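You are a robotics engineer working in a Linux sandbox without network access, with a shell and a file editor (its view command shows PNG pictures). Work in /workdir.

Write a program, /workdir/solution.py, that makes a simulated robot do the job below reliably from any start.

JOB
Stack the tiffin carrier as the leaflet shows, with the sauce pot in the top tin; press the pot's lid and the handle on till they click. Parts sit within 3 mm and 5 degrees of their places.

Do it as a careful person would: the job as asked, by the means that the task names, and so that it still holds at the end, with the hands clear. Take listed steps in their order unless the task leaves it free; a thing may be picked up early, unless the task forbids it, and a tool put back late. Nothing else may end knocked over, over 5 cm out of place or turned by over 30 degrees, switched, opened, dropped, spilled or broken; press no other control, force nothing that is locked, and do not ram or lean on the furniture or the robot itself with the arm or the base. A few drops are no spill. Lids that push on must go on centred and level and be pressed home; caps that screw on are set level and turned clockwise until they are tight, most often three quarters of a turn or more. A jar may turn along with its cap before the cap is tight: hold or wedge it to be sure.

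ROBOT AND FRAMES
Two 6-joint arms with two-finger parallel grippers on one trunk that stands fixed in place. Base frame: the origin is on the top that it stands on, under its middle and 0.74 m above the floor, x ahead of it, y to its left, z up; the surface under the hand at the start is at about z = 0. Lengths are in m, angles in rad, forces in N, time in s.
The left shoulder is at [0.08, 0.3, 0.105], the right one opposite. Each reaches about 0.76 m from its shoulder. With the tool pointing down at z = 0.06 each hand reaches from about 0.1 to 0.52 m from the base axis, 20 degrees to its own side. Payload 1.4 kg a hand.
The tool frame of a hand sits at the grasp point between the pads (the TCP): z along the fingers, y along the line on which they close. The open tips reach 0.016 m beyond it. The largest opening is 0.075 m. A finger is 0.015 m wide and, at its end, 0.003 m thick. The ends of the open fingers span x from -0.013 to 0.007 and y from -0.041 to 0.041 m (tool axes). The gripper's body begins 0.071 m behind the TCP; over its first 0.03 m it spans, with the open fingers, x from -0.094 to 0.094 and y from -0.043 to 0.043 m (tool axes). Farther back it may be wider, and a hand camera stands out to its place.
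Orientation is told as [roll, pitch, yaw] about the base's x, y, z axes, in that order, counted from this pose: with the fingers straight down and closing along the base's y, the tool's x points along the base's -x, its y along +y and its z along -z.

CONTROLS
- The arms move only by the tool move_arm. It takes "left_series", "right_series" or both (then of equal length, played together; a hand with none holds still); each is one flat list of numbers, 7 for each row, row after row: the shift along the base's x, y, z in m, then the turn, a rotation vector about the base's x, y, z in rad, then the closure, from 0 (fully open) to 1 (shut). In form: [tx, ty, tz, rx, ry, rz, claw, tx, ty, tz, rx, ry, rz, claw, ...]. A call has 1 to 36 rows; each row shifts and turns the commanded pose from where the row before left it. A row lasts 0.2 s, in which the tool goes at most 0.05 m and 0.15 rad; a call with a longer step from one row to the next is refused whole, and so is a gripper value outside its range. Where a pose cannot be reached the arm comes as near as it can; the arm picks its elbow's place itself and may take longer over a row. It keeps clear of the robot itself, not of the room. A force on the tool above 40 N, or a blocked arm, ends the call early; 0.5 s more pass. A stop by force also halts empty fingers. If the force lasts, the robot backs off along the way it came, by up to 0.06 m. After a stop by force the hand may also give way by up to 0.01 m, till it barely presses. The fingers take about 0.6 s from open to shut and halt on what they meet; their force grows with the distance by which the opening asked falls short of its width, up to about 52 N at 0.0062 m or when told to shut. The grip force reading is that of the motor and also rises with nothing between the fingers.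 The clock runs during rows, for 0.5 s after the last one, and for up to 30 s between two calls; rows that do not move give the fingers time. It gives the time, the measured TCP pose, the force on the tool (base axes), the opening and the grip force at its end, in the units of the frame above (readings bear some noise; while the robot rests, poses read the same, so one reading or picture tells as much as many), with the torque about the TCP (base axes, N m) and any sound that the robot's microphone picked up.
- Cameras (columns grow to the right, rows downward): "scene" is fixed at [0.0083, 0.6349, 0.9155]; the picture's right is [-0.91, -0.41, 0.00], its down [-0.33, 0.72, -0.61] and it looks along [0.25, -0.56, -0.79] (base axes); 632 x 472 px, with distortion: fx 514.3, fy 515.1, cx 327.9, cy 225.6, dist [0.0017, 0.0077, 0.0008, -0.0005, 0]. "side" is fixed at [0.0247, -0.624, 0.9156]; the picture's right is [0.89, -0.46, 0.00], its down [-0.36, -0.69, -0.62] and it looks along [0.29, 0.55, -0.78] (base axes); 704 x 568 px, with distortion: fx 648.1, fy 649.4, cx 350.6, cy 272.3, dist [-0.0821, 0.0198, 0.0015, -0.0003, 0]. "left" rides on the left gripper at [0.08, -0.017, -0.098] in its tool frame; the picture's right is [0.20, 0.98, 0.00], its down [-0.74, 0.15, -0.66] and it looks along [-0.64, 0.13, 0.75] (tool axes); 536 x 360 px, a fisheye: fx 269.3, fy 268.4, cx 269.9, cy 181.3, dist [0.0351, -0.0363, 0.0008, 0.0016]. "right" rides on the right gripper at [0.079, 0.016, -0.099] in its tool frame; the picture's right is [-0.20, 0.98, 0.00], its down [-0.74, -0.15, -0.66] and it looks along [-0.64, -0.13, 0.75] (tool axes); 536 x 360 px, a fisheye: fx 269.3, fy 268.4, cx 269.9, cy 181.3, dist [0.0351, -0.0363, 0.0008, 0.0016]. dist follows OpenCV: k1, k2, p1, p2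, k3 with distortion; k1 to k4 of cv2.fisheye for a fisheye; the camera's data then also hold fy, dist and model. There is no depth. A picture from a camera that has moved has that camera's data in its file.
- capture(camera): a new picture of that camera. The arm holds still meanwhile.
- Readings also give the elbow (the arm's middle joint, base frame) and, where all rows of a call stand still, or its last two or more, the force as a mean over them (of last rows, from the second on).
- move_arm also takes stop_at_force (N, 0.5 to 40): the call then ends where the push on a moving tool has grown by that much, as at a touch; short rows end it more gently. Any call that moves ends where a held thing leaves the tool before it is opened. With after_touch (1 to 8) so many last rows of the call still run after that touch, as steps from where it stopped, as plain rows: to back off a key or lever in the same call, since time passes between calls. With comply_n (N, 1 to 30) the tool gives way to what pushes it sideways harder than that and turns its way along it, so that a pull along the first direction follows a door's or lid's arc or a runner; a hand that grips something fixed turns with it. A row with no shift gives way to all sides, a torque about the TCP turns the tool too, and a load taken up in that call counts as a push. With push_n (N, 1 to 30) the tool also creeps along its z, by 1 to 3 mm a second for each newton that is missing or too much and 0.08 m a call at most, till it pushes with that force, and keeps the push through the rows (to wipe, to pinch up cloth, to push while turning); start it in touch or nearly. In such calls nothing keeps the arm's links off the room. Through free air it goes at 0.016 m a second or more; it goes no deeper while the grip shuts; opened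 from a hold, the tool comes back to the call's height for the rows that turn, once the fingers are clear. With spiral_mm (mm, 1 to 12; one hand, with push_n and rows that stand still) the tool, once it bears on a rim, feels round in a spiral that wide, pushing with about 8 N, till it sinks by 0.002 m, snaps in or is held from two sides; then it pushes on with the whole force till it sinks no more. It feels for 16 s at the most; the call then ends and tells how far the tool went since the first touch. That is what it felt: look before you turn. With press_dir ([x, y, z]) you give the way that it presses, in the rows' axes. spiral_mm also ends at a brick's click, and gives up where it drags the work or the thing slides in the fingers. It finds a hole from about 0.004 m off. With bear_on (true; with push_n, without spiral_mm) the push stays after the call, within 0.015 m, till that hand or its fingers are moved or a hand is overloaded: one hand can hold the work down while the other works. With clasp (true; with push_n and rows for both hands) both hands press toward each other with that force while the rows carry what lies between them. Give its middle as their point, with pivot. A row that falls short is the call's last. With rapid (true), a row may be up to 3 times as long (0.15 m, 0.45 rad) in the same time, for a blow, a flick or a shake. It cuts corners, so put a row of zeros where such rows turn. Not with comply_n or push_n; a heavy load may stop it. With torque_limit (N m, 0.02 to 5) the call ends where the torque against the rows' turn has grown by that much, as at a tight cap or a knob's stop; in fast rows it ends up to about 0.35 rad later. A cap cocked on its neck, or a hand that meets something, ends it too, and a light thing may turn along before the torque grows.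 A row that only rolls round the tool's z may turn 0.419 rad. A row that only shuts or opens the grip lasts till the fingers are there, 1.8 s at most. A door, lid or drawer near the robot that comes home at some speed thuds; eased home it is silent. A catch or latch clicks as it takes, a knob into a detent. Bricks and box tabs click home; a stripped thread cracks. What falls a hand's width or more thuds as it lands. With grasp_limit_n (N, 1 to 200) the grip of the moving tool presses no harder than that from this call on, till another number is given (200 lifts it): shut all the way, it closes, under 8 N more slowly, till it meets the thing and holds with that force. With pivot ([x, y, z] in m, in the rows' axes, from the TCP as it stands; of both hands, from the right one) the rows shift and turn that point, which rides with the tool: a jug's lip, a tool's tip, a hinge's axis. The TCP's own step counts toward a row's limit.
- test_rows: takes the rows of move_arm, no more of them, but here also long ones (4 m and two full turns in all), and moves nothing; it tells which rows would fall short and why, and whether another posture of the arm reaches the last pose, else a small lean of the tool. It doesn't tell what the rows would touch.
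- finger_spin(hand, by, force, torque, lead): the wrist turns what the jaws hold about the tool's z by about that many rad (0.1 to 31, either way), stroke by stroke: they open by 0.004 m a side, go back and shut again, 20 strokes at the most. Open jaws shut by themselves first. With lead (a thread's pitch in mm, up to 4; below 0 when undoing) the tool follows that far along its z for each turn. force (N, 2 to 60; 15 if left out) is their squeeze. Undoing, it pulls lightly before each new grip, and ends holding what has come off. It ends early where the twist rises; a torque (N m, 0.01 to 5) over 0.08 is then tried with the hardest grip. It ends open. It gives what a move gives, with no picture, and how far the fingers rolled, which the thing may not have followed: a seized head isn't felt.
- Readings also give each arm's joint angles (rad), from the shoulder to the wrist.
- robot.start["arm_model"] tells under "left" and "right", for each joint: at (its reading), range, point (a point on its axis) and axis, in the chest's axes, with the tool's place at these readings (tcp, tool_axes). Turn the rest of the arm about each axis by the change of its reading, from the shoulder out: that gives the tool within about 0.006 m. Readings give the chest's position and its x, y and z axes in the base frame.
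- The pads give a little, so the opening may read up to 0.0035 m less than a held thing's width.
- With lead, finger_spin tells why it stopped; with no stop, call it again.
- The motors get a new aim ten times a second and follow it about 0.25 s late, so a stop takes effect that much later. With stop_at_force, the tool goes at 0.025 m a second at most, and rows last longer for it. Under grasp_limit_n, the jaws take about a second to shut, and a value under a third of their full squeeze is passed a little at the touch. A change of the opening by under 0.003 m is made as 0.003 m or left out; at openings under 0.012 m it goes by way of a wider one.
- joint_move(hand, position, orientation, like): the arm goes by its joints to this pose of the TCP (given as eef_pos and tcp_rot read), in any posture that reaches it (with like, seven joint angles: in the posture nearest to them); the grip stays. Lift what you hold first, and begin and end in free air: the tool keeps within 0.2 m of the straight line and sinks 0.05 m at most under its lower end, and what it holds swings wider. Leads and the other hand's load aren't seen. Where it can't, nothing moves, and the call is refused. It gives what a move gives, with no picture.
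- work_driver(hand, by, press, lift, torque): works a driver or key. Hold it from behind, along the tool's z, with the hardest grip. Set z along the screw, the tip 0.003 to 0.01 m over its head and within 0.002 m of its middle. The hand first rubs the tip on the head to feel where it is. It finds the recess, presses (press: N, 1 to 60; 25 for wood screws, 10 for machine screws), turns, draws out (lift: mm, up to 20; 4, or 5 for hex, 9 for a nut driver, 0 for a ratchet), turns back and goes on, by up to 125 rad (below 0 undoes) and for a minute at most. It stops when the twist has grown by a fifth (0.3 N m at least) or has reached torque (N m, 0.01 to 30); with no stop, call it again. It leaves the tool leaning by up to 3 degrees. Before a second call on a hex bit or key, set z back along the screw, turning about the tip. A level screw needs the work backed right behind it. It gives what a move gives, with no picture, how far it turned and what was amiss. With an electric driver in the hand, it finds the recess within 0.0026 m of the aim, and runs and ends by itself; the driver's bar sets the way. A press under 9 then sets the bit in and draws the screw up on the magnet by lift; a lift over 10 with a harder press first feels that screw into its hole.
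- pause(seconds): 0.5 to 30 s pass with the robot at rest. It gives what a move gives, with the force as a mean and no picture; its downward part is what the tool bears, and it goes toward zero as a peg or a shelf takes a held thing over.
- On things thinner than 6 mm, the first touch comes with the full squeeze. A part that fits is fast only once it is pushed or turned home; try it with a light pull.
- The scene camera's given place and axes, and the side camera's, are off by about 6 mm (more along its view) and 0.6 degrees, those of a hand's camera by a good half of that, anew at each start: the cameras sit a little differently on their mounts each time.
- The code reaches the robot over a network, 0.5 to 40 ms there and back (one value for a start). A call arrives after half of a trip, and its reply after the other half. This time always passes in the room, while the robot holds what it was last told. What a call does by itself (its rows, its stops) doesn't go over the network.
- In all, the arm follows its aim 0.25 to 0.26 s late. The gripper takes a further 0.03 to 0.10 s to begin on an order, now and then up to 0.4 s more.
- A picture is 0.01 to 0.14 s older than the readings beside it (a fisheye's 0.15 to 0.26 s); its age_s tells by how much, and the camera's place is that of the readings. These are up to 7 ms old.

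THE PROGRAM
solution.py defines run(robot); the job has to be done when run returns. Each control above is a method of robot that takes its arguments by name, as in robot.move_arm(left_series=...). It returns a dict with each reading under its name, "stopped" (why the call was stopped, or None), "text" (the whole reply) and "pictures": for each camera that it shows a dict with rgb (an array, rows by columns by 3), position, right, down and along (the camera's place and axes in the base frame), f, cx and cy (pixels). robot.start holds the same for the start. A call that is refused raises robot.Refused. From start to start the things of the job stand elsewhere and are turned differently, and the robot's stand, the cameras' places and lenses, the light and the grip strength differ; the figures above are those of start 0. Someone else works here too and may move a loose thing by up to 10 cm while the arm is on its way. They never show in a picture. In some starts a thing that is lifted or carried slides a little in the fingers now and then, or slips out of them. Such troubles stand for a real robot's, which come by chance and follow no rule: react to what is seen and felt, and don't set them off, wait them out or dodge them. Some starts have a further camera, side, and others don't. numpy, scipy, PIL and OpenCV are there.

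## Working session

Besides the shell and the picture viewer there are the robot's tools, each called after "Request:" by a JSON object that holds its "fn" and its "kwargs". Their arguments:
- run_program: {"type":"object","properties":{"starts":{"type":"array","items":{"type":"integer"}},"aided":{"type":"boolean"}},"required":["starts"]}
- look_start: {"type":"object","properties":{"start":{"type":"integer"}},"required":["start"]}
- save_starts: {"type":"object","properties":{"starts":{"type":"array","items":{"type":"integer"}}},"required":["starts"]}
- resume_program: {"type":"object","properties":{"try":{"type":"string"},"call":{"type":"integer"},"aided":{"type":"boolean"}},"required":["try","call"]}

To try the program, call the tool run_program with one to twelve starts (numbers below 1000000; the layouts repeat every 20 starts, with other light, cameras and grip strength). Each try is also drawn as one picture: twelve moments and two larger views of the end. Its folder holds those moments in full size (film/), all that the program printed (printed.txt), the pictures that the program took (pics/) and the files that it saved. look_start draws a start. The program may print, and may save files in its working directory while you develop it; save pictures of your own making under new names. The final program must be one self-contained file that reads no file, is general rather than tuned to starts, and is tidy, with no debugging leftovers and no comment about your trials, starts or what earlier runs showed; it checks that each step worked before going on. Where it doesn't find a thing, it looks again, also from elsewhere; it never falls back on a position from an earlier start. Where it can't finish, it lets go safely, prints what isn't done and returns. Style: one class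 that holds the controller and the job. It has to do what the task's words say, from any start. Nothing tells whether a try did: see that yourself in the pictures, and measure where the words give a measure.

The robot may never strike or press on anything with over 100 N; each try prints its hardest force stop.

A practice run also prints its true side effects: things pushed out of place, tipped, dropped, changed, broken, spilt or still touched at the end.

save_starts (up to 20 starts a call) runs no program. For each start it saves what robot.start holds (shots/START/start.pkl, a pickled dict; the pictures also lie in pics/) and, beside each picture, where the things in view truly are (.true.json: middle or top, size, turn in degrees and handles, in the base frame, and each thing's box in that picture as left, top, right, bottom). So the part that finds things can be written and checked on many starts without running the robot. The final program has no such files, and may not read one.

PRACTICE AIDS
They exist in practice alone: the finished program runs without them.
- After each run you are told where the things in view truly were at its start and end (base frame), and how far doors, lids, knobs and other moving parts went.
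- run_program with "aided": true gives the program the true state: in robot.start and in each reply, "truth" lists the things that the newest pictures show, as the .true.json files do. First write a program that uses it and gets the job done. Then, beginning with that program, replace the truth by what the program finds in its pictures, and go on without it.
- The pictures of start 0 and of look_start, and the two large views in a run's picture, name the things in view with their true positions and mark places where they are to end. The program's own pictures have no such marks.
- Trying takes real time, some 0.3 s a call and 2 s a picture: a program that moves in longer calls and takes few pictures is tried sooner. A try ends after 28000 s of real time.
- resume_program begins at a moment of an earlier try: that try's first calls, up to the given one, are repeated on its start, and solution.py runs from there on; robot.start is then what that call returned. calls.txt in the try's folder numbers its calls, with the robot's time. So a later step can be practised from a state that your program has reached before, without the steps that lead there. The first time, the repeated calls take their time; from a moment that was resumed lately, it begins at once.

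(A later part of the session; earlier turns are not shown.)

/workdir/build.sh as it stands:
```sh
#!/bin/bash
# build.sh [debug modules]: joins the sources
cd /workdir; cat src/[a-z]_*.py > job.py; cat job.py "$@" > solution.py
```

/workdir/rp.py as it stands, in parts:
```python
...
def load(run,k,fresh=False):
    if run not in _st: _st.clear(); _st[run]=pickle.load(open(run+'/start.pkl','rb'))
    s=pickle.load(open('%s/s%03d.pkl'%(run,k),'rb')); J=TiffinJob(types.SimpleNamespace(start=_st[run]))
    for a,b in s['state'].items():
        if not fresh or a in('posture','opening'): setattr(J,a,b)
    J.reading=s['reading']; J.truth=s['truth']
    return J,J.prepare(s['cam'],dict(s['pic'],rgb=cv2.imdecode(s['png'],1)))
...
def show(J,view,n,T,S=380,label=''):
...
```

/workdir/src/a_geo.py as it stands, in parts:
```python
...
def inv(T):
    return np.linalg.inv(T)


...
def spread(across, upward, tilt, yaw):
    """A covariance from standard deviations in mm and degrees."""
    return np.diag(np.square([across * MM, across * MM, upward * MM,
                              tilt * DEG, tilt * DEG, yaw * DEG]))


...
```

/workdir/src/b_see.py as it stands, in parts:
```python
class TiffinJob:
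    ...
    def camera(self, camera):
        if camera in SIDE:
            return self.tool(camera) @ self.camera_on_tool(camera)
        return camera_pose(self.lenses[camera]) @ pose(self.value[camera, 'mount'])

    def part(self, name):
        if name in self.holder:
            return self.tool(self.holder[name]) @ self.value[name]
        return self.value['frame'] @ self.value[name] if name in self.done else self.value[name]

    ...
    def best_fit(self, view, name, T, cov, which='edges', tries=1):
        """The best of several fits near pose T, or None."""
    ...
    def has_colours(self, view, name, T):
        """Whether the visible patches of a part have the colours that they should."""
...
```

```bash
cd /workdir && cat src/g_job.py; cat dbg.py x1.py rp.py ed.py
```

```text
    # ------------------------------------------------------------ taking and letting go

    def grips(self, hand, name):
        width = STEPS[name]['width'] * MM
        return max(width - 7 * MM, 1.2 * MM) < self.gap(hand) < width + 6 * MM

    def loosen(self, name, cov):
        """From now on a part is believed to ride with nothing."""
        T = self.part(name)
        self.holder.pop(name, None)
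        if name in self.done:
            self.done.remove(name)
        self.believe(name, T, cov)

    def check_hold(self, hand):
        """Makes sure that a hand still holds its part."""
        name = self.held(hand)
        if name and not self.grips(hand, name):
            self.loosen(name, spread(25, 5, 6, 25))
            T = self.value[name]
            self.value[name] = shift([*T[:2, 3], BOARD]) @ spin('z', yaw_of(T))
            raise Trouble(f'the {name} part slipped out of the fingers')

    def see_in_hand(self, hand):
        """Measures how the part sits between the fingers."""
        name = self.held(hand)
        view, fits = self.look(hand, [name])
        if not fits[name] and not self.track(view, name, spread(8, 8, 14, 14)):
            raise Trouble(f'the {name} part is not seen in the hand')

    def take(self, name):
        """Picks a part up, looking at it on the way."""
        ease, _, hand, grasp = self.choose_grasp(name, self.part(name))
        if ease < -0.2:
            raise Trouble(f'no hand gets at the {name} part')
        planned, step = self.part(name), STEPS[name]
        self.park(OTHER[hand])
        self.set_fingers(hand, (step['width'] + TAKING_ROOM) * MM)
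        self.travel(hand, self.joints_to(hand, self.backed_off(name, planned @ grasp, 0.045)))
        for by, within in ((0.045, 4 * MM), (0.022, 1.5 * MM)):
            self.creep(hand, self.backed_off(name, self.part(name) @ grasp, by), within)
            fit = self.look(hand, [name])[1][name]
            if not fit or np.linalg.norm((self.part(name) - planned)[:3, 3]) > 0.03:
                raise Trouble(f'the {name} part is not where it was')
        self.creep(hand, self.backed_off(name, self.part(name) @ grasp, 0.022), 1.5 * MM)
        if self.creep(hand, self.part(name) @ grasp, 1.2 * MM):
            self.set_fingers(hand, 0, grasp_limit_n=step['squeeze'])
        if not self.grips(hand, name):
            self.withdraw(hand, name)
            raise Trouble(f'the fingers missed the {name} part')
        self.believe(name, inv(self.tool(hand)) @ self.part(name), spread(2, 2, 3, 3))
        self.holder[name] = hand
        self.glide(hand, shift(UP * 0.055) @ self.tool(hand))
        self.check_hold(hand)
        self.see_in_hand(hand)

    def withdraw(self, hand, name):
        """Opens the fingers a little and draws them off a part."""
        self.set_fingers(hand, (STEPS[name]['width'] + LEAVING_ROOM) * MM)
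        self.creep(hand, self.backed_off(name, self.tool(hand), 0.024), 4 * MM)

    def release(self, hand):
        name = self.held(hand)
        self.loosen(name, spread(2, 2, 3, 3))
        self.withdraw(hand, name)

    def set_down(self, hand):
        """Lays the held part on a free spot of the board, turned so that it is easy to take again."""
        name, draw, count = self.held(hand), self.random, 1500
        rests = np.array([rest @ turn for rest, _ in self.resting_poses(name) for turn in spin('z', [0, np.pi])])
        spots = self.part('frame')[:3, 3] + draw.uniform([-0.11, -0.35, 0], [0.06, 0.35, 0], (count, 3))
        poses = shift(spots) @ spin('z', draw.uniform(0, 2 * np.pi, count)) @ draw.choice(rests, count)
        skin, tools = placed(poses, SHAPES[name]['skin']), poses @ inv(self.value[name])
        room = np.min([self.part_distance(other, skin).min(-1) for other in self.known() if other != name], 0)
        ease = self.ease(hand, name, np.array([shift(UP * 0.055) @ tools, self.backed_off(name, tools, 0.024), tools]),
                         LEAVING_ROOM)
        poses = poses[(room > 0.025) & (ease > 0.25)][:10]
        if not len(poses):
            raise Trouble(f'there is no spot to set the {name} part down')
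        tool = max(poses, key=lambda T: self.choose_grasp(name, T)[1]) @ inv(self.value[name])
        self.park(OTHER[hand])
        self.travel(hand, self.joints_to(hand, shift(UP * 0.055) @ tool))
        self.creep(hand, shift(UP * 0.008) @ tool, 2 * MM, 4)
        self.touch_down(hand, 9)
        self.release(hand)

    # ------------------------------------------------------------ stacking

    def next_part(self):
        return next((name for name in STEPS if name not in self.done), None)

    def at_stack(self, name):
        """Whether a part is in or right over its place."""
        if name not in self.value or 'frame' not in self.value:
            return False
        return np.linalg.norm((self.part(name) - self.part('frame'))[:2, 3]) < 0.035

    def seated(self, name):
        across, upward, tilt = self.off_place(name)
        return across < 2.8 * MM and abs(upward) < 2.8 * MM and tilt < 4.5 * DEG

    def off_place(self, name, height=0.0):
        """How far a part is from a height over its place: across, upward, and in tilt."""
        T, points = self.part(name), SHAPES[name].get('guides', np.zeros((1, 3)))
        misses = placed(T, points) - placed(shift(UP * height) @ self.place_of(name), points)
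        return np.linalg.norm(misses[..., :2], axis=-1).max(-1).min(), misses[0, :, 2].mean(), tilt_of(T)

    def post_observer(self, hand, name, turn):
        """Sets the free hand's camera where it sees a part go in; gives the cameras to use."""
        observer, way = OTHER[hand], self.way_in(name, self.place_of(name)[turn])
        q = self.joints_to(hand, way @ inv(self.value[name]))

        def sight():
            with self.imagine({hand: q[1]}):
                above = self.share_seen(observer, name) + 0.6 * self.share_seen(observer, STEPS[name]['on'])
            with self.imagine({hand: q[-1]}):
                return above + 0.5 * self.share_seen(observer, name)

        try:
            self.go_and_see(observer, way[2, :3, 3] + 0.02 * UP, sight, (0.17, 0.3), (10, 65),
                            list(self.loaded_balls(hand, q[[0, 1, 3, 5]])))
        except Trouble:
            self.park(observer)
            return [hand]
        return [observer, hand]

    def watch(self, name, cameras):
        """Measures a part and the stack with these cameras; both have to be seen."""
        stack = ['frame', *self.done[-2:]]
        fits = [self.look(camera, [name] + stack)[1] for camera in cameras]
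        if not any(fit[other] for fit in fits for other in stack):
            raise Trouble('the stack is not where it was')
        if not any(fit[name] for fit in fits):
            raise Trouble(f'the {name} part is not seen at the stack')

    def hold_over(self, name, turn, height, within):
        """Brings the held part to a height over its place; False if something is in the way."""
        target = shift(UP * height) @ self.place_of(name)[turn]
        return self.creep(self.holder[name], target @ inv(self.value[name]), within)

    def line_up(self, name, turn, height, cameras, within):
        for attempt in range(8):
            if not self.hold_over(name, turn, height, 0.7 * within):
                raise Trouble(f'the {name} part meets something over the stack')
            self.watch(name, cameras)
            across, upward, tilt = self.off_place(name, height)
            if across < within * (1 + 0.1 * attempt) and abs(upward) < 3 * MM and tilt < 1.5 * DEG:
                return
        raise Trouble(f'the {name} part does not line up')

    def lower(self, name, turn, cameras):
        """Lets a lined-up part down into its place, stage by stage."""
        step = STEPS[name]
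        heights = [step['entry'] - 14, *range(step['entry'] - 45, 20, -45), 10] if name in TINS else []
        for height in heights:
            free = self.hold_over(name, turn, height * MM, 2.5 * MM)
            self.doubt('frame', spread(0.5, 0, 0, 0.3))
            self.watch(name, cameras)
            across, upward, tilt = self.off_place(name, height * MM)
            if across > 4 * MM or tilt > 4 * DEG or (upward > 4 * MM and not free):
                raise Trouble(f'the {name} tin sticks on the rods')
        rest = step.get('click', 0) * MM
        self.hold_over(name, turn, rest + MM, 1.5 * MM)
        self.touch_down(self.holder[name], 3)
        self.doubt('frame', spread(0.5, 0, 0, 0.3))
        self.watch(name, cameras)
        across, upward, tilt = self.off_place(name, rest)
        if across > 3 * MM or upward > 3 * MM or tilt > 4 * DEG:
            raise Trouble(f'the {name} part does not go down into its place')

    def lift_off(self, hand, name):
        """Draws the held part up from its place and out from over the stack."""
        places = self.place_of(name)
        turn = np.linalg.norm(gap_between(self.part(name), places), axis=1).argmin()
        for height in np.arange(self.off_place(name)[1] + 0.03, STEPS[name]['hover'] * MM, 0.03):
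            self.hold_over(name, turn, height, 3 * MM)
        for T in self.way_in(name, places[turn])[1::-1]:
            self.creep(hand, T @ inv(self.value[name]), 2.5 * MM)

    def put(self, hand, name):
        """Carries the held part to the stack and sets it into its place."""
        step = STEPS[name]
        ease = self.ease_of_placing(hand, name, inv(self.value[name])[None])[:, 0]
        turn = ease.argmax()
        if ease[turn] < -0.15:
            self.set_down(hand)
            return
        cameras = self.post_observer(hand, name, turn)
        gate = self.way_in(name, self.place_of(name)[turn])[0] @ inv(self.value[name])
        self.travel(hand, self.joints_to(hand, gate))
        self.watch(name, cameras)
        self.creep(hand, self.way_in(name, self.place_of(name)[turn])[0] @ inv(self.value[name]), 2.5 * MM)
        if step['entry'] < step['hover']:
            self.line_up(name, turn, step['hover'] * MM, cameras, 2.5 * MM)
        self.line_up(name, turn, step['entry'] * MM, cameras, 1.2 * MM)
        self.lower(name, turn, cameras)
        if 'click' in step:
            self.press(hand, name)
            self.doubt('frame', spread(2, 0, 0, 1))
            self.doubt(name, spread(2, 3, 3, 3))
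            self.watch(name, cameras)
        self.release(hand)
        self.watch(name, cameras)

    def count_in(self, name):
        """From now on a part that sits in its place rides with the frame."""
        T, places = self.part(name), self.place_of(name)
        place = places[np.linalg.norm(gap_between(T, places), axis=1).argmin()]
        between = moved(place, gap_between(place, T) * [0.5, 0.5, 0.3, 0, 0, 0])
        self.believe(name, inv(self.part('frame')) @ between, spread(0.8, 0.8, 0.7, 0.7))
        self.done.append(name)

    def try_to_stack(self, name):
        """Goes on with a part from wherever it is now."""
        if name not in self.holder:
            self.find(name)
            if self.at_stack(name) and self.seated(name) and ('click' not in STEPS[name] or name in self.clicked):
                return self.count_in(name)
            self.take(name)
        hand = self.holder[name]
        self.check_hold(hand)
        if self.at_stack(name):
            self.lift_off(hand, name)
        if self.setbacks:
            self.see_in_hand(hand)
            self.tie_to_frame(OTHER[hand])
        self.put(hand, name)
        if self.at_stack(name) and self.seated(name) and ('click' not in STEPS[name] or name in self.clicked):
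            self.count_in(name)

    def stack(self, name):
        """Sets one part into its place, beginning again after any trouble."""
        reason = f'the {name} part does not sit right'
        for self.setbacks in range(8):
            try:
                self.try_to_stack(name)
            except Trouble as trouble:
                reason = trouble
            if name in self.done:
                return
        raise Trouble(reason)


import pickle, time
NAMES={'green':'green tiffin tin','yellow':'yellow tiffin tin','blue':'blue tiffin tin','pink':'pink tiffin tin','pot':'white sauce pot','lid':'red pot lid','cover':'cream tiffin cover','handle':'tiffin handle','frame':'tiffin frame','leaflet':'tiffin carrier leaflet'}
MID={'pot':13.5,'lid':8,'cover':14,'handle':28.5,'frame':104.5}
class Spy:
    def __init__(s,robot,job): s.r=robot; s.job=job; s.start=robot.start; s.Refused=robot.Refused; s.n=0
    def __getattr__(s,k):
        def call(**kw):
            r=getattr(s.r,k)(**kw); s.n+=1
            for t in r.get('truth') or []: s.job.truth[t['name']]=dict(t,at=s.n)
            extra={a:b for a,b in r.items() if not a.startswith(('left_','right_','chest','text','truth','pictures','time')) and b is not None and 'joints allow' not in a and a!='taken'}
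            if extra: s.job.log('   !',k,extra)
            return r
        return call
class Dbg(TiffinJob):
    def __init__(s,robot):
        s.truth={}; s.f=open('log.txt','w'); s.k=0; s.t0=time.time(); s.views=[]
        super().__init__(Spy(robot,s)); pickle.dump(robot.start,open('start.pkl','wb'))
    def log(s,*a):
        print('[%d|%.0f]'%(s.robot.n,time.time()-s.t0),*a,file=s.f,flush=True)
    def err(s,n):
        t=s.truth.get(NAMES[n])
        if not t or n not in s.value: return ''
        T=s.part(n); c=placed(T,np.array([[96.5,0,128] if n=='leaflet' else [0,0,MID.get(n,22.5)]])*MM)[0]
        e=((c-t['centre'])*1e3).round(1); y=(yaw_of(T)/DEG-t['yaw']+90+(90 if n=='leaflet' else 0))%180-90
        return 'e%s%s t%.0f/%d%s'%(e,' y%.1f'%y if 'turn' in SHAPES[n] else '',tilt_of(T)/DEG,t['tilt'],'' if t['at']==s.robot.n else ' (old)')
    def true(s,n):
        t=s.truth.get(NAMES[n]); return t and (t['centre'],t['yaw'],t['tilt'],t.get('foot_top_z'))
    def flush(s):
        if s.views:
            view,k,marks=s.views.pop(); S=2
            im=cv2.resize(view['rgb'],None,fx=S,fy=S,interpolation=cv2.INTER_CUBIC)
            for n,uv in marks.items():
                for u in uv:
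                    x,y=((u+.5)*S).astype(int); im[max(y-1,0):y+1,max(x-1,0):x+1]=(0,255,0) if n!='green' else (255,0,255)
            cv2.imwrite('o%03d.jpg'%k,im[...,::-1])
    def mark(s,view,n):
        if n in s.value and s.views:
            T=inv(s.camera(view['camera']))@s.part(n); s.views[-1][2][n]=s.samples(view,n,T)['uv']
    def snap(s,cam):
        s.flush(); v=super().snap(cam); s.k+=1; s.views.append((v,s.k,{})); s.log('PIC',s.k,cam)
        pickle.dump(dict(cam=cam,png=cv2.imencode('.png',v['rgb'])[1],pic={k:x for k,x in v.items() if k not in('rgb','channels','maps','chroma','slopes')},truth=s.truth,
            state={k:getattr(s,k) for k in ('value','index','cov','holder','posture','opening','done')},call=s.robot.n,reading={k:x for k,x in s.reading.items() if k not in ('pictures','truth')}),open('s%03d.pkl'%s.k,'wb'))
        return v
    def track(s,view,n,*a,**k):
        f=super().track(view,n,*a,**k)
        if f is not None: s.mark(view,n); s.log('    ',n,'sup %.2f sh %.2f sur %.0f'%(f['support'],f['share'],f['surprise']) if f else 'FAIL',s.err(n))
        return f
    def adopt(s,view,n,f):
        super().adopt(view,n,f); s.mark(view,n); s.log('     NEW',n,'sup %.2f sh %.2f'%(f['support'],f['share']),s.err(n))
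    def find(s,n,*a,**k): s.log('FIND',n); return super().find(n,*a,**k)
    def route(s,h,g,l):
        t=time.process_time(); r=super().route(h,g,l); s.log('route',h,len(r),'%.1fs'%(time.process_time()-t)); return r
    def force(s,h): return np.round(s.reading[h+'_force'],1)
def mm(step): return np.concatenate([step[:3]/MM,step[3:]/DEG]).round(1)
class X(Dbg):
    def off_place(s,n,h=0.):
        r=super().off_place(n,h); t=s.true(n); s.log('  off %s h%.0f: %.1f %.1f t%.1f'%(n,h/MM,r[0]/MM,r[1]/MM,r[2]/DEG),*[s.force(x) for x in s.holder.values()],t and t[:3],s.true('frame')[:2]); return r
    def choose_grasp(s,n,p):
        r=super().choose_grasp(n,p); s.log('GRASP',n,r[2],'take %.2f both %.2f'%r[:2],'lean %.0f'%(np.arccos(-r[3][2,2])/DEG)); return r
    def set_fingers(s,h,o,**k):
        super().set_fingers(h,o,**k)
        if o==0: s.log('  GAP %.4f force %.0f'%(s.gap(h),s.reading[h+'_finger_force']),s.force(h))
    def creep(s,h,t,w,*a,**k):
        n=s.robot.n; r=super().creep(h,t,w,*a,**k); s.log('  creep' if r else 'BLOCKED',s.robot.n-n,mm(gap_between(s.tool(h),t)),s.force(h)); return r
    def follow(s,h,l,p,**k):
        r=super().follow(h,l,p,**k)
        if getattr(s,'pressing',0): s.log('  push',s.wrench(h).round(1),(s.tool(h)[:3,3]/MM).round(1),l[0][-1].round(2),s.clicked)
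        return r
    def press(s,h,p):
        s.pressing=1; r=super().press(h,p); s.pressing=0; s.log('PRESS',s.clicked); return r
    def post_observer(s,*a):
        r=super().post_observer(*a); s.log('OBS',r); return r
    def set_down(s,h): s.log('SETDOWN'); return super().set_down(h)
    def count_in(s,n): s.log('DONE',n,s.true(n)); return super().count_in(n)
    def try_to_stack(s,n):
        try: return super().try_to_stack(n)
        except Trouble as e: s.log('TROUBLE',e); raise
def run(robot):
    J=X(robot)
    try:
        J.survey()
        for name in STEPS: J.stack(name)
        for h in SIDE: J.park(h)
    finally:
        J.flush()
import sys,pickle,types,glob,time,os
from job import *
import job
from otest import NAMES,MID,grid
_st={}
def load(run,k,fresh=False):
    if run not in _st: _st.clear(); _st[run]=pickle.load(open(run+'/start.pkl','rb'))
    s=pickle.load(open('%s/s%03d.pkl'%(run,k),'rb')); J=TiffinJob(types.SimpleNamespace(start=_st[run]))
    for a,b in s['state'].items():
        if not fresh or a in('posture','opening'): setattr(J,a,b)
    J.reading=s['reading']; J.truth=s['truth']
    return J,J.prepare(s['cam'],dict(s['pic'],rgb=cv2.imdecode(s['png'],1)))
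def wrong(J,view,n,fit):
    t=J.truth.get(NAMES[n]); T=J.camera(view['camera'])@fit['pose']
    c=placed(T,np.array([[96.5,0,128] if n=='leaflet' else [0,0,MID.get(n,22.5)]])*MM)[0]
    e=np.linalg.norm(c-t['centre']); y=abs((yaw_of(T)/DEG-t['yaw']+90+(90 if n=='leaflet' else 0))%180-90)*('turn' in SHAPES[n])
    return e,y,abs(tilt_of(T)/DEG-t['tilt'])
def show(J,view,n,T,S=380,label=''):
    seen=J.samples(view,n,T); uv=seen['uv']
    m=J.match(view,seen,1.5); ok=(np.abs(m[0])<1)&(m[1]>0.014)&m[2]
    c=(uv.min(0)+uv.max(0))/2; r=np.ptp(uv,axis=0).max()/2*1.2+4; k=S/2/r
    im=cv2.warpAffine(view['rgb'],np.array([[k,0,S/2-k*c[0]],[0,k,S/2-k*c[1]]]),(S,S),flags=cv2.INTER_CUBIC)
    im=(255*(im/255.)**.75).astype(np.uint8)
    for u,o in zip((uv-c)*k+S/2,ok): cv2.circle(im,tuple(int(a) for a in u),1,(0,255,0) if o else (255,0,0),-1)
    cv2.putText(im,label,(2,12),0,.42,(255,255,0),1); return im
def sub(f,a,b):
    f='src/'+f+'.py'; s=open(f).read(); assert s.count(a)==1,(f,a,s.count(a)); open(f,'w').write(s.replace(a,b))
def between(f,a,b,new):
    f='src/'+f+'.py'; s=open(f).read(); i=s.index(a); j=s.index(b,i) if b else len(s); open(f,'w').write(s[:i]+new+s[j:])
```

```bash
cd /workdir; ls runs; cat mont.py; grep -n "" runs/014_start159/log.txt | tail -80 | cut -c1-200
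```

```text
002_start0
003_start1
004_start2
005_start2
006_start15
006_start8
007_start0
007_start14
008_start113
008_start136
008_start14
008_start159
008_start23
008_start46
008_start68
008_start90
009_start0
009_start159
010_start0
010_start159
011_start0
012_start0
013_start0
013_start159
014_start0
014_start159
import sys
from PIL import Image, ImageDraw
def mont(files,out,cols,w,h):
    rows=(len(files)+cols-1)//cols
    M=Image.new('RGB',(cols*w,rows*h))
    for i,f in enumerate(files):
        im=Image.open(f).convert('RGB'); s=min(w/im.width,h/im.height)
        im=im.resize((int(im.width*s),int(im.height*s)),Image.LANCZOS)
        ImageDraw.Draw(im).text((3,3),'/'.join(f.split('/')[-3:]),fill=(255,255,0))
        M.paste(im,((i%cols)*w,(i//cols)*h))
    M.save(out)
if __name__=='__main__':
    mont(sys.argv[5:],sys.argv[1],int(sys.argv[2]),int(sys.argv[3]),int(sys.argv[4]))
514:[525|801]      frame sup 0.85 sh 0.33 sur 4 e[-3.8 -8.1 -0.4] y-0.2 t0/0
515:[525|801]   off pot h16: 1.2 -0.8 t0.1 [1.  0.3 0.6] ([0.403, 0.101, 0.17], 87.0, 1) ([0.405, 0.1, 0.113], -90.0)
516:[530|813]   creep 5 [-0.2  0.9 -0.4  0.   0.2  0.1] [-0.3 -1.2  0.2]
517:[535|823] PIC 112 right
518:[535|824]      pink sup 0.66 sh 0.55 sur 3 e[-3.5 -8.3  1.3] y0.9 t1/0
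519:[535|824]      frame sup 0.77 sh 0.28 sur 3 e[-3.5 -8.1 -0.4] y-0.2 t0/0
520:[536|825] PIC 113 left
521:[536|825]      pot sup 0.78 sh 0.42 sur 7 e[-2.3 -9.2 -0.9] t1/1
522:[536|825]      pink sup 0.77 sh 0.51 sur 0 e[-3.5 -8.5  1.3] y0.9 t1/0
523:[536|826]      blue sup 0.76 sh 0.27 sur 1 e[-4.8 -8.5  1.6] y0.2 t1/0
524:[536|826]      frame sup 0.88 sh 0.29 sur 4 e[-3.5 -8.1 -0.4] y-0.3 t0/0
525:[536|826]   off pot h0: 0.8 1.4 t1.0 [-0.4  0.   1.9] ([0.404, 0.101, 0.156], 87.0, 1) ([0.405, 0.1, 0.113], -90.0)
526:[540|832]   creep 2 [ 0.6 -0.2  0.8 -0.   0.   0.1] [-1.2  0.1 -0.1]
527:[541|832] PIC 114 right
528:[541|833]      pink sup 0.71 sh 0.52 sur 9 e[-3.4 -8.4  0.3] y0.9 t1/0
529:[541|833]      blue sup 0.75 sh 0.32 sur 7 e[-4.7 -8.6  0.5] y0.2 t1/0
530:[541|833]      frame sup 0.70 sh 0.28 sur 2 e[-3.3 -8.3 -0.4] y-0.3 t0/0
531:[542|834] PIC 115 left
532:[542|834]      pot sup 0.87 sh 0.71 sur 3 e[-4.2 -8.3  1. ] t0/0
533:[542|834]      pink sup 0.79 sh 0.54 sur 1 e[-2.8 -8.8  0.3] y0.9 t1/0
534:[542|834]      blue sup 0.73 sh 0.22 sur 4 e[-4.  -8.9  0.4] y0.2 t1/0
535:[542|834]      frame sup 0.81 sh 0.29 sur 3 e[-2.7 -8.5 -0.4] y-0.3 t0/0
536:[542|834]   off pot h0: 2.5 3.2 t0.0 ([0.404, 0.101, 0.156], 88.0, 0) ([0.405, 0.1, 0.113], -90.0)
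537:[542|834] FIND pot
538:[542|834] route right 1 0.0s
539:[548|841] route left 2 0.0s
540:[551|845] PIC 116 left
541:[551|845]      pot sup 0.85 sh 0.82 sur 5 e[-3.8 -8.5  0.6] t0/0
542:[551|845]      pink sup 0.76 sh 0.62 sur 7 e[-3.  -8.8  0.3] y0.8 t1/0
543:[551|845]      cover sup 0.86 sh 0.30 sur 2 e[-3.  -8.5 -0. ] t1/0
544:[551|845]   off pot h0: 1.2 2.6 t0.3 ([0.404, 0.101, 0.156], 88.0, 0) ([0.405, 0.1, 0.113], -90.0)
545:[551|845] DONE pot ([0.404, 0.101, 0.156], 88.0, 0, [0.142, 0.169])
546:[551|845] FIND lid
547:[551|845] route left 1 0.0s
548:[553|849] route right 1 0.0s
549:[556|852] PIC 117 right
550:[556|852]      lid sup 0.95 sh 1.00 sur 5 e[ -1.6 -11.5  -2.8] t1/0
551:[556|853] GRASP lid right take 0.98 both 0.32 lean 40
552:[558|854] route right 1 0.0s
553:[560|856]   creep 0 [-0.8  0.5  0.6  0.1  0.   0.3] [ 0.3 -0.3  0.6]
554:[561|857] PIC 118 right
555:[561|857]      lid sup 0.97 sh 1.00 sur 12 e[ -1.7 -11.3  -2.8] t1/0
556:[565|860]   creep 4 [ 0.5  0.3  0.4 -0.1 -0.3 -0.2] [ 0.8  0.6 -0.1]
557:[566|861] PIC 119 right
558:[566|861]      lid sup 0.95 sh 1.00 sur 17 e[ -1.5 -11.4  -2.7] t1/0
559:[572|864]   creep 6 [ 0.9 -0.3  0.2 -0.  -0.  -0. ] [0.7 0.1 0. ]
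560:[577|868]   creep 5 [-0.1  0.1 -0.2 -0.1  0.3  0.2] [-0.1 -0.1  0.1]
561:[579|874]   GAP 0.0478 force 23 [1.1 0.5 0.1]
562:[582|880] PIC 120 right
563:[582|880]      lid FAIL e[-1.2 -9.3 -2. ] t1/1
564:[582|880]      lid FAIL e[-1.2 -9.3 -2. ] t1/1
565:[582|880] TROUBLE the lid part is not seen in the hand
566:[583|880] PIC 121 right
567:[583|880]      lid FAIL e[-1.2 -9.3 -2. ] t1/1
568:[583|881]      lid FAIL e[-1.2 -9.3 -2. ] t1/1
569:[583|881] TROUBLE the lid part is not seen in the hand
570:[584|881] PIC 122 right
571:[584|881]      lid FAIL e[-1.2 -9.3 -2. ] t1/1
572:[584|881]      lid FAIL e[-1.2 -9.3 -2. ] t1/1
573:[584|881] TROUBLE the lid part is not seen in the hand
574:[585|882] PIC 123 right
575:[585|882]      lid FAIL e[-1.2 -9.3 -2. ] t1/1
576:[585|882]      lid FAIL e[-1.2 -9.3 -2. ] t1/1
577:[585|882] TROUBLE the lid part is not seen in the hand
578:[586|883] PIC 124 right
579:[586|883]      lid FAIL e[-1.2 -9.3 -2. ] t1/1
580:[586|883]      lid FAIL e[-1.2 -9.3 -2. ] t1/1
581:[586|883] TROUBLE the lid part is not seen in the hand
582:[587|884] PIC 125 right
583:[587|884]      lid FAIL e[-1.2 -9.3 -2. ] t1/1
584:[587|884]      lid FAIL e[-1.2 -9.3 -2. ] t1/1
585:[587|884] TROUBLE the lid part is not seen in the hand
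586:[588|884] PIC 126 right
587:[588|885]      lid FAIL e[-1.2 -9.3 -2. ] t1/1
588:[588|885]      lid FAIL e[-1.2 -9.3 -2. ] t1/1
589:[588|885] TROUBLE the lid part is not seen in the hand
590:[589|885] PIC 127 right
591:[589|885]      lid FAIL e[-1.2 -9.3 -2. ] t1/1
592:[589|885]      lid FAIL e[-1.2 -9.3 -2. ] t1/1
593:[589|885] TROUBLE the lid part is not seen in the hand
```

```bash
cd /workdir && export OMP_NUM_THREADS=1 && ./build.sh dbg.py x1.py && cat > t.py <<'E'
from rp import *
ims=[]
for run,k,n in [('runs/014_start159',119,'lid'),('runs/014_start159',120,'lid'),('runs/014_start159',113,'pot'),('runs/014_start159',115,'pot'),('runs/014_start159',116,'pot'),('runs/014_start159',111,'pot')]:
    J,v=load(run,k); T=inv(J.camera(v['camera']))@J.part(n)
    f=J.best_fit(v,n,T,spread(3,3,4,4),tries=3)
    print(k,n,f and (f['support'],f['share'],f['length'],J.has_colours(v,n,f['pose'])))
    ims.append(show(J,v,n,f['pose'] if f else T,480,'%d %s'%(k,n)))
cv2.imwrite('v/a.png',np.vstack([np.hstack(ims[:3]),np.hstack(ims[3:])])[...,::-1])
E
python t.py
```

```text
119 lid (np.float64(0.8954769243045353), np.float64(1.0), np.float64(74.5381227711722), True)
120 lid (np.float64(0.9212165892132363), np.float64(0.743967470661811), np.float64(53.056678691154765), False)
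113 pot (np.float64(0.7655728131406838), np.float64(0.42447006178811847), np.float64(103.80406711524313), True)
115 pot (np.float64(0.8703750114432136), np.float64(0.700535159830094), np.float64(175.0545457818546), True)
116 pot (np.float64(0.6694950955566522), np.float64(0.8161705159731494), np.float64(194.41919838789119), True)
111 pot (np.float64(0.6694744796208588), np.float64(0.5852498248693443), np.float64(142.75480741590786), True)
```

View /workdir/v/a.png

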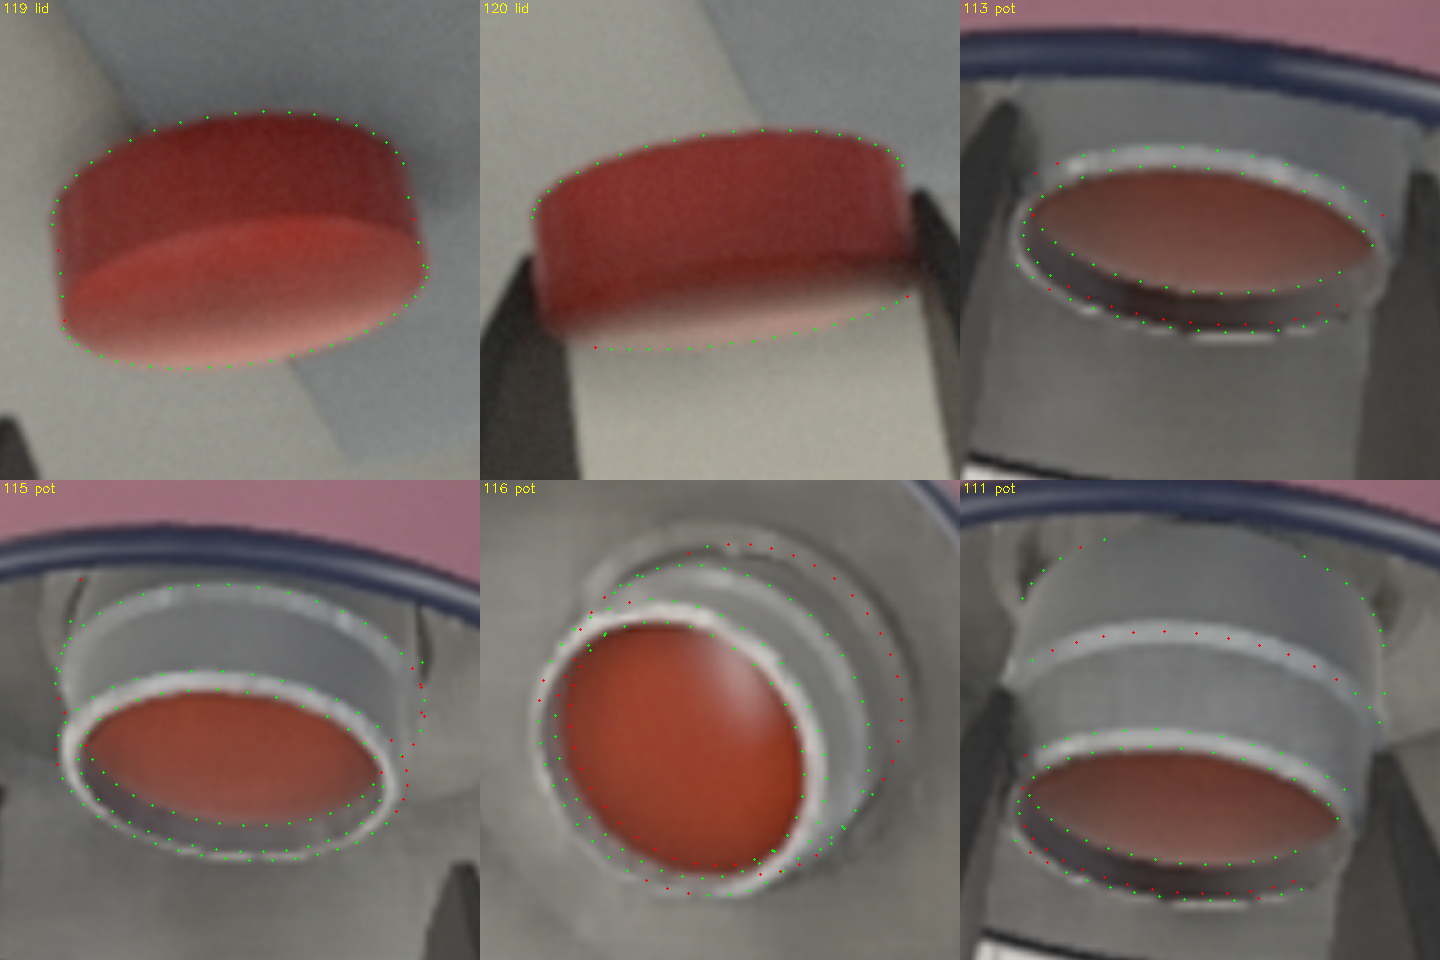

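```bash
cd /workdir && export OMP_NUM_THREADS=1 && grep -h -B6 " pot sup" runs/014_start0/log.txt | grep -E "PIC|pot sup" | cut -c1-100 | grep -B1 "pot sup" | grep -v "^--" | paste - - | cut -c1-150 | head -70; echo;  grep -h -B6 " pot sup" runs/014_start159/log.txt | grep -E "PIC|pot sup" | cut -c1-100 | grep -B1 "pot sup" | grep -v "^--" | paste - - | cut -c1-150
```

```text
[64|95] PIC 16 left	[64|95]      NEW pot sup 0.80 sh 0.80 e[-7.4 -1.7 -0.3] t24/23
[508|815] PIC 109 left	[508|815]      pot sup 0.66 sh 0.80 sur 7 e[-6.7 -2.7 -1.1] t23/22
[513|819] PIC 110 left	[513|819]      pot sup 0.76 sh 0.81 sur 19 e[-7.  -2.5 -1.4] t23/22
[516|822] PIC 111 left	[516|822]      pot sup 0.64 sh 0.80 sur 10 e[-6.8 -2.5 -1.6] t23/22
[530|840] PIC 112 left	[530|840]      pot sup 0.60 sh 0.67 sur 2 e[-6.7 -2.1 -2.2] t22/22
[537|866] PIC 113 right	[537|866]      pot sup 0.69 sh 0.66 sur 30 e[-7.   0.8 -3.4] t4/1
[543|879] PIC 115 right	[543|879]      pot sup 0.66 sh 0.68 sur 5 e[-6.2  2.1 -5.4] t2/5
[547|885] PIC 117 right	[547|885]      pot sup 0.66 sh 0.66 sur 3 e[-6.6  1.2 -4.1] t0/4
[555|898] PIC 119 right	[555|898]      pot sup 0.79 sh 0.46 sur 30 e[-6.4  1.1 -6.5] t6/4
[556|899] PIC 120 left	[556|900]      pot sup 0.60 sh 0.67 sur 19 e[-4.6 -2.5 -1.6] t4/4
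[559|905] PIC 121 right	[559|905]      pot sup 0.81 sh 0.63 sur 21 e[-6.  -1.7 -1.2] t1/1
[560|907] PIC 122 left	[560|907]      pot sup 0.68 sh 0.67 sur 9 e[-6.1 -1.8 -1.2] t1/1
[563|910] PIC 123 right	[563|910]      pot sup 0.75 sh 0.65 sur 1 e[-4.9 -2.9 -0.2] t0/0
[564|912] PIC 124 left	[564|912]      pot sup 0.69 sh 0.67 sur 5 e[-5.  -2.9 -0.1] t0/0
[573|933] PIC 125 right	[573|933]      pot sup 0.67 sh 0.66 sur 1 e[-4.5 -3.4 -0.9] t1/1
[574|935] PIC 126 left	[574|936]      pot sup 0.68 sh 0.52 sur 47 e[-1.3 -7.1 -3.5] t2/1
[586|959] PIC 127 left	[586|960]      pot sup 0.63 sh 0.66 sur 5 e[-1.6 -5.9 -2.9] t1/2
[589|965] PIC 128 right	[589|966]      pot sup 0.79 sh 0.34 sur 36 e[-4.  -4.5 -0.3] t4/2
[595|985] PIC 129 right	[595|985]      pot sup 0.72 sh 0.65 sur 54 e[-7.2 -2.6 -3.3] t9/5
[596|986] PIC 130 left	[596|987]      pot sup 0.63 sh 0.66 sur 208 e[-3.6 -4.9 -2.2] t5/5
[601|996] PIC 131 right	[601|997]      pot sup 0.74 sh 0.70 sur 6 e[-4.6 -3.3 -0.5] t0/1
[602|998] PIC 132 left	[602|998]      pot sup 0.66 sh 0.67 sur 4 e[-4.6 -3.3 -0.6] t1/1
[606|1004] PIC 134 left	[606|1004]      pot sup 0.64 sh 0.66 sur 2 e[-3.6 -4.8 -0.3] t1/2
[615|1019] PIC 135 right	[615|1020]      pot sup 0.83 sh 0.60 sur 20 e[-3.  -2.6  0.1] t1/1
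[616|1021] PIC 136 left	[616|1021]      pot sup 0.70 sh 0.67 sur 11 e[-3.1 -2.6  0. ] t1/1
[621|1028] PIC 137 right	[621|1028]      pot sup 0.77 sh 0.60 sur 9 e[-2.5 -3.4 -0.3] t1/2
[622|1029] PIC 138 left	[622|1030]      pot sup 0.65 sh 0.66 sur 6 e[-1.9 -4.7 -0. ] t0/2
[632|1052] PIC 140 left	[632|1053]      pot sup 0.76 sh 0.50 sur 12 e[-2.7 -5.7 -1.6] t1/0
[638|1062] PIC 142 left	[638|1062]      pot sup 0.73 sh 0.74 sur 9 e[-5.2 -2.7  1. ] t0/0
[646|1074] PIC 143 right	[646|1074]      pot sup 0.87 sh 0.82 sur 1 e[-5.  -3.   0.9] t0/0
[655|1087] PIC 144 left	[655|1087]      pot sup 0.73 sh 0.81 sur 9 e[-4.7 -2.6  0.7] t0/0
[661|1091] PIC 145 left	[661|1092]      pot sup 0.79 sh 0.77 sur 5 e[-4.7 -2.4  0.8] t0/0
[671|1106] PIC 146 left	[671|1107]      pot sup 0.64 sh 0.61 sur 6 e[-3.  -5.3 -1.6] t1/0
[680|1123] PIC 147 left	[680|1123]      pot sup 0.62 sh 0.61 sur 0 e[-3.7 -5.2 -1.7] t0/1
[683|1131] PIC 148 right	[683|1131]      pot sup 0.83 sh 0.49 sur 8 e[-4.6 -3.4 -0.8] t0/1
[689|1143] PIC 149 right	[689|1143]      pot sup 0.77 sh 0.62 sur 5 e[-4.4 -3.5 -0.7] t0/1
[690|1144] PIC 150 left	[690|1145]      pot sup 0.63 sh 0.60 sur 0 e[-4.2 -3.3 -0.9] t0/1
[695|1153] PIC 151 right	[695|1153]      pot sup 0.63 sh 0.66 sur 67 e[-6.5 -0.3 -3.7] t6/0
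[710|1175] PIC 153 right	[710|1175]      pot sup 0.64 sh 0.66 sur 2 e[-6.5  0.3 -3.9] t1/5
[722|1191] PIC 155 right	[722|1191]      pot sup 0.73 sh 0.66 sur 2 e[-7.4  0.6 -4.6] t0/4
[728|1200] PIC 157 right	[728|1200]      pot sup 0.70 sh 0.68 sur 32 e[-7.2  2.1 -6. ] t4/4
[736|1211] PIC 159 right	[736|1212]      pot sup 0.69 sh 0.67 sur 1 e[-8.4  2.6 -6.6] t0/1
[743|1222] PIC 161 right	[743|1222]      pot sup 0.79 sh 0.64 sur 2 e[-7.7  1.7 -6.4] t0/1
[744|1223] PIC 162 left	[744|1223]      pot sup 0.66 sh 0.61 sur 102 e[-3.3 -4.  -0.6] t2/1
[753|1235] PIC 163 right	[753|1235]      pot sup 0.78 sh 0.66 sur 21 e[-4.5 -2.4 -0.9] t1/2
[754|1236] PIC 164 left	[754|1237]      pot sup 0.68 sh 0.61 sur 17 e[-4.5 -2.7 -0.8] t1/2
[766|1269] PIC 165 right	[766|1269]      pot sup 0.69 sh 0.67 sur 7 e[-3.3 -3.1 -1.8] t2/0
[767|1271] PIC 166 left	[767|1271]      pot sup 0.70 sh 0.48 sur 19 e[-3.3 -3.  -1.8] t1/0
[775|1280] PIC 167 right	[775|1280]      pot sup 0.67 sh 0.81 sur 2 e[-2.5 -4.8 -1.4] t4/0
[776|1281] PIC 168 left	[776|1281]      pot sup 0.74 sh 0.79 sur 13 e[-2.4 -4.4 -1.3] t2/0
[815|1345] PIC 173 left	[815|1345]      pot sup 0.82 sh 0.54 sur 3 e[-2.5 -4.7 -2. ] t1/0
[825|1362] PIC 175 left	[825|1362]      pot sup 0.82 sh 0.55 sur 0 e[-2.2 -4.2 -1.6] t1/0
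[826|1364] PIC 176 right	[826|1364]      pot sup 0.81 sh 0.57 sur 5 e[-2.1 -4.2 -1.4] t1/0
[840|1381] PIC 178 right	[840|1381]      pot sup 0.70 sh 0.34 sur 5 e[-3.1 -3.8 -1.1] t1/0

[41|66] PIC 10 left	[41|66]      NEW pot sup 0.72 sh 0.81 e[ 0.6 -1.6 -2.2] t2/0
[392|590] PIC 82 left	[392|590]      pot sup 0.95 sh 0.81 sur 5 e[-2.  -7.1 -3.2] t1/0
[473|707] PIC 100 left	[473|707]      pot sup 0.95 sh 0.82 sur 4 e[-2.9 -7.3 -2.7] t1/0
[477|712] PIC 101 left	[477|712]      pot sup 0.83 sh 0.81 sur 5 e[-1.8 -7.4 -2.5] t1/0
[480|715] PIC 102 left	[480|715]      pot sup 0.72 sh 0.80 sur 2 e[-1.9 -7.4 -2.4] t1/0
[488|731] PIC 103 left	[488|731]      pot sup 0.54 sh 0.67 sur 25 e[ 2.3 -3.3 -7.5] t7/0
[495|757] PIC 105 left	[495|757]      pot sup 0.62 sh 0.63 sur 443 e[ 0.1 -9.1 -1.5] t7/7
[500|770] PIC 106 right	[500|770]      pot sup 0.62 sh 0.37 sur 3 e[-3.2 -8.7 -0.1] t0/0
[501|771] PIC 107 left	[501|771]      pot sup 0.64 sh 0.63 sur 2 e[-3.3 -8.6 -0.1] t0/0
[510|785] PIC 108 right	[510|785]      pot sup 0.57 sh 0.32 sur 19 e[-4.2 -9.7  1.2] t1/0
[511|786] PIC 109 left	[511|786]      pot sup 0.69 sh 0.64 sur 2 e[-4.4 -8.7  1.3] t1/0
[524|799] PIC 110 right	[524|800]      pot sup 0.57 sh 0.34 sur 2 e[-3.5 -8.5 -1.7] t0/1
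[525|801] PIC 111 left	[525|801]      pot sup 0.68 sh 0.58 sur 5 e[-3.8 -8.3 -1.8] t0/1
[536|825] PIC 113 left	[536|825]      pot sup 0.78 sh 0.42 sur 7 e[-2.3 -9.2 -0.9] t1/1
[542|834] PIC 115 left	[542|834]      pot sup 0.87 sh 0.71 sur 3 e[-4.2 -8.3  1. ] t0/0
[551|845] PIC 116 left	[551|845]      pot sup 0.85 sh 0.82 sur 5 e[-3.8 -8.5  0.6] t0/0
```

```bash
cd /workdir && export OMP_NUM_THREADS=1 && cat > t.py <<'E'
from rp import *
ims=[]
for run,k in [('runs/014_start159',k) for k in (100,101,102,103,105,107)]+[('runs/014_start0',k) for k in (111,112,120,123,145,146)]:
    J,v=load(run,k); n='pot'; T=inv(J.camera(v['camera']))@J.part(n)
    f=J.best_fit(v,n,T,spread(3,3,4,4),tries=5)
    ims.append(show(J,v,n,f['pose'] if f else T,440,'%d %s %.2f'%(k,n,f['support'])))
cv2.imwrite('v/a.png',np.vstack([np.hstack(ims[i:i+4]) for i in (0,4,8)])[...,::-1])
E
python t.py
```

```text
(no output)
```

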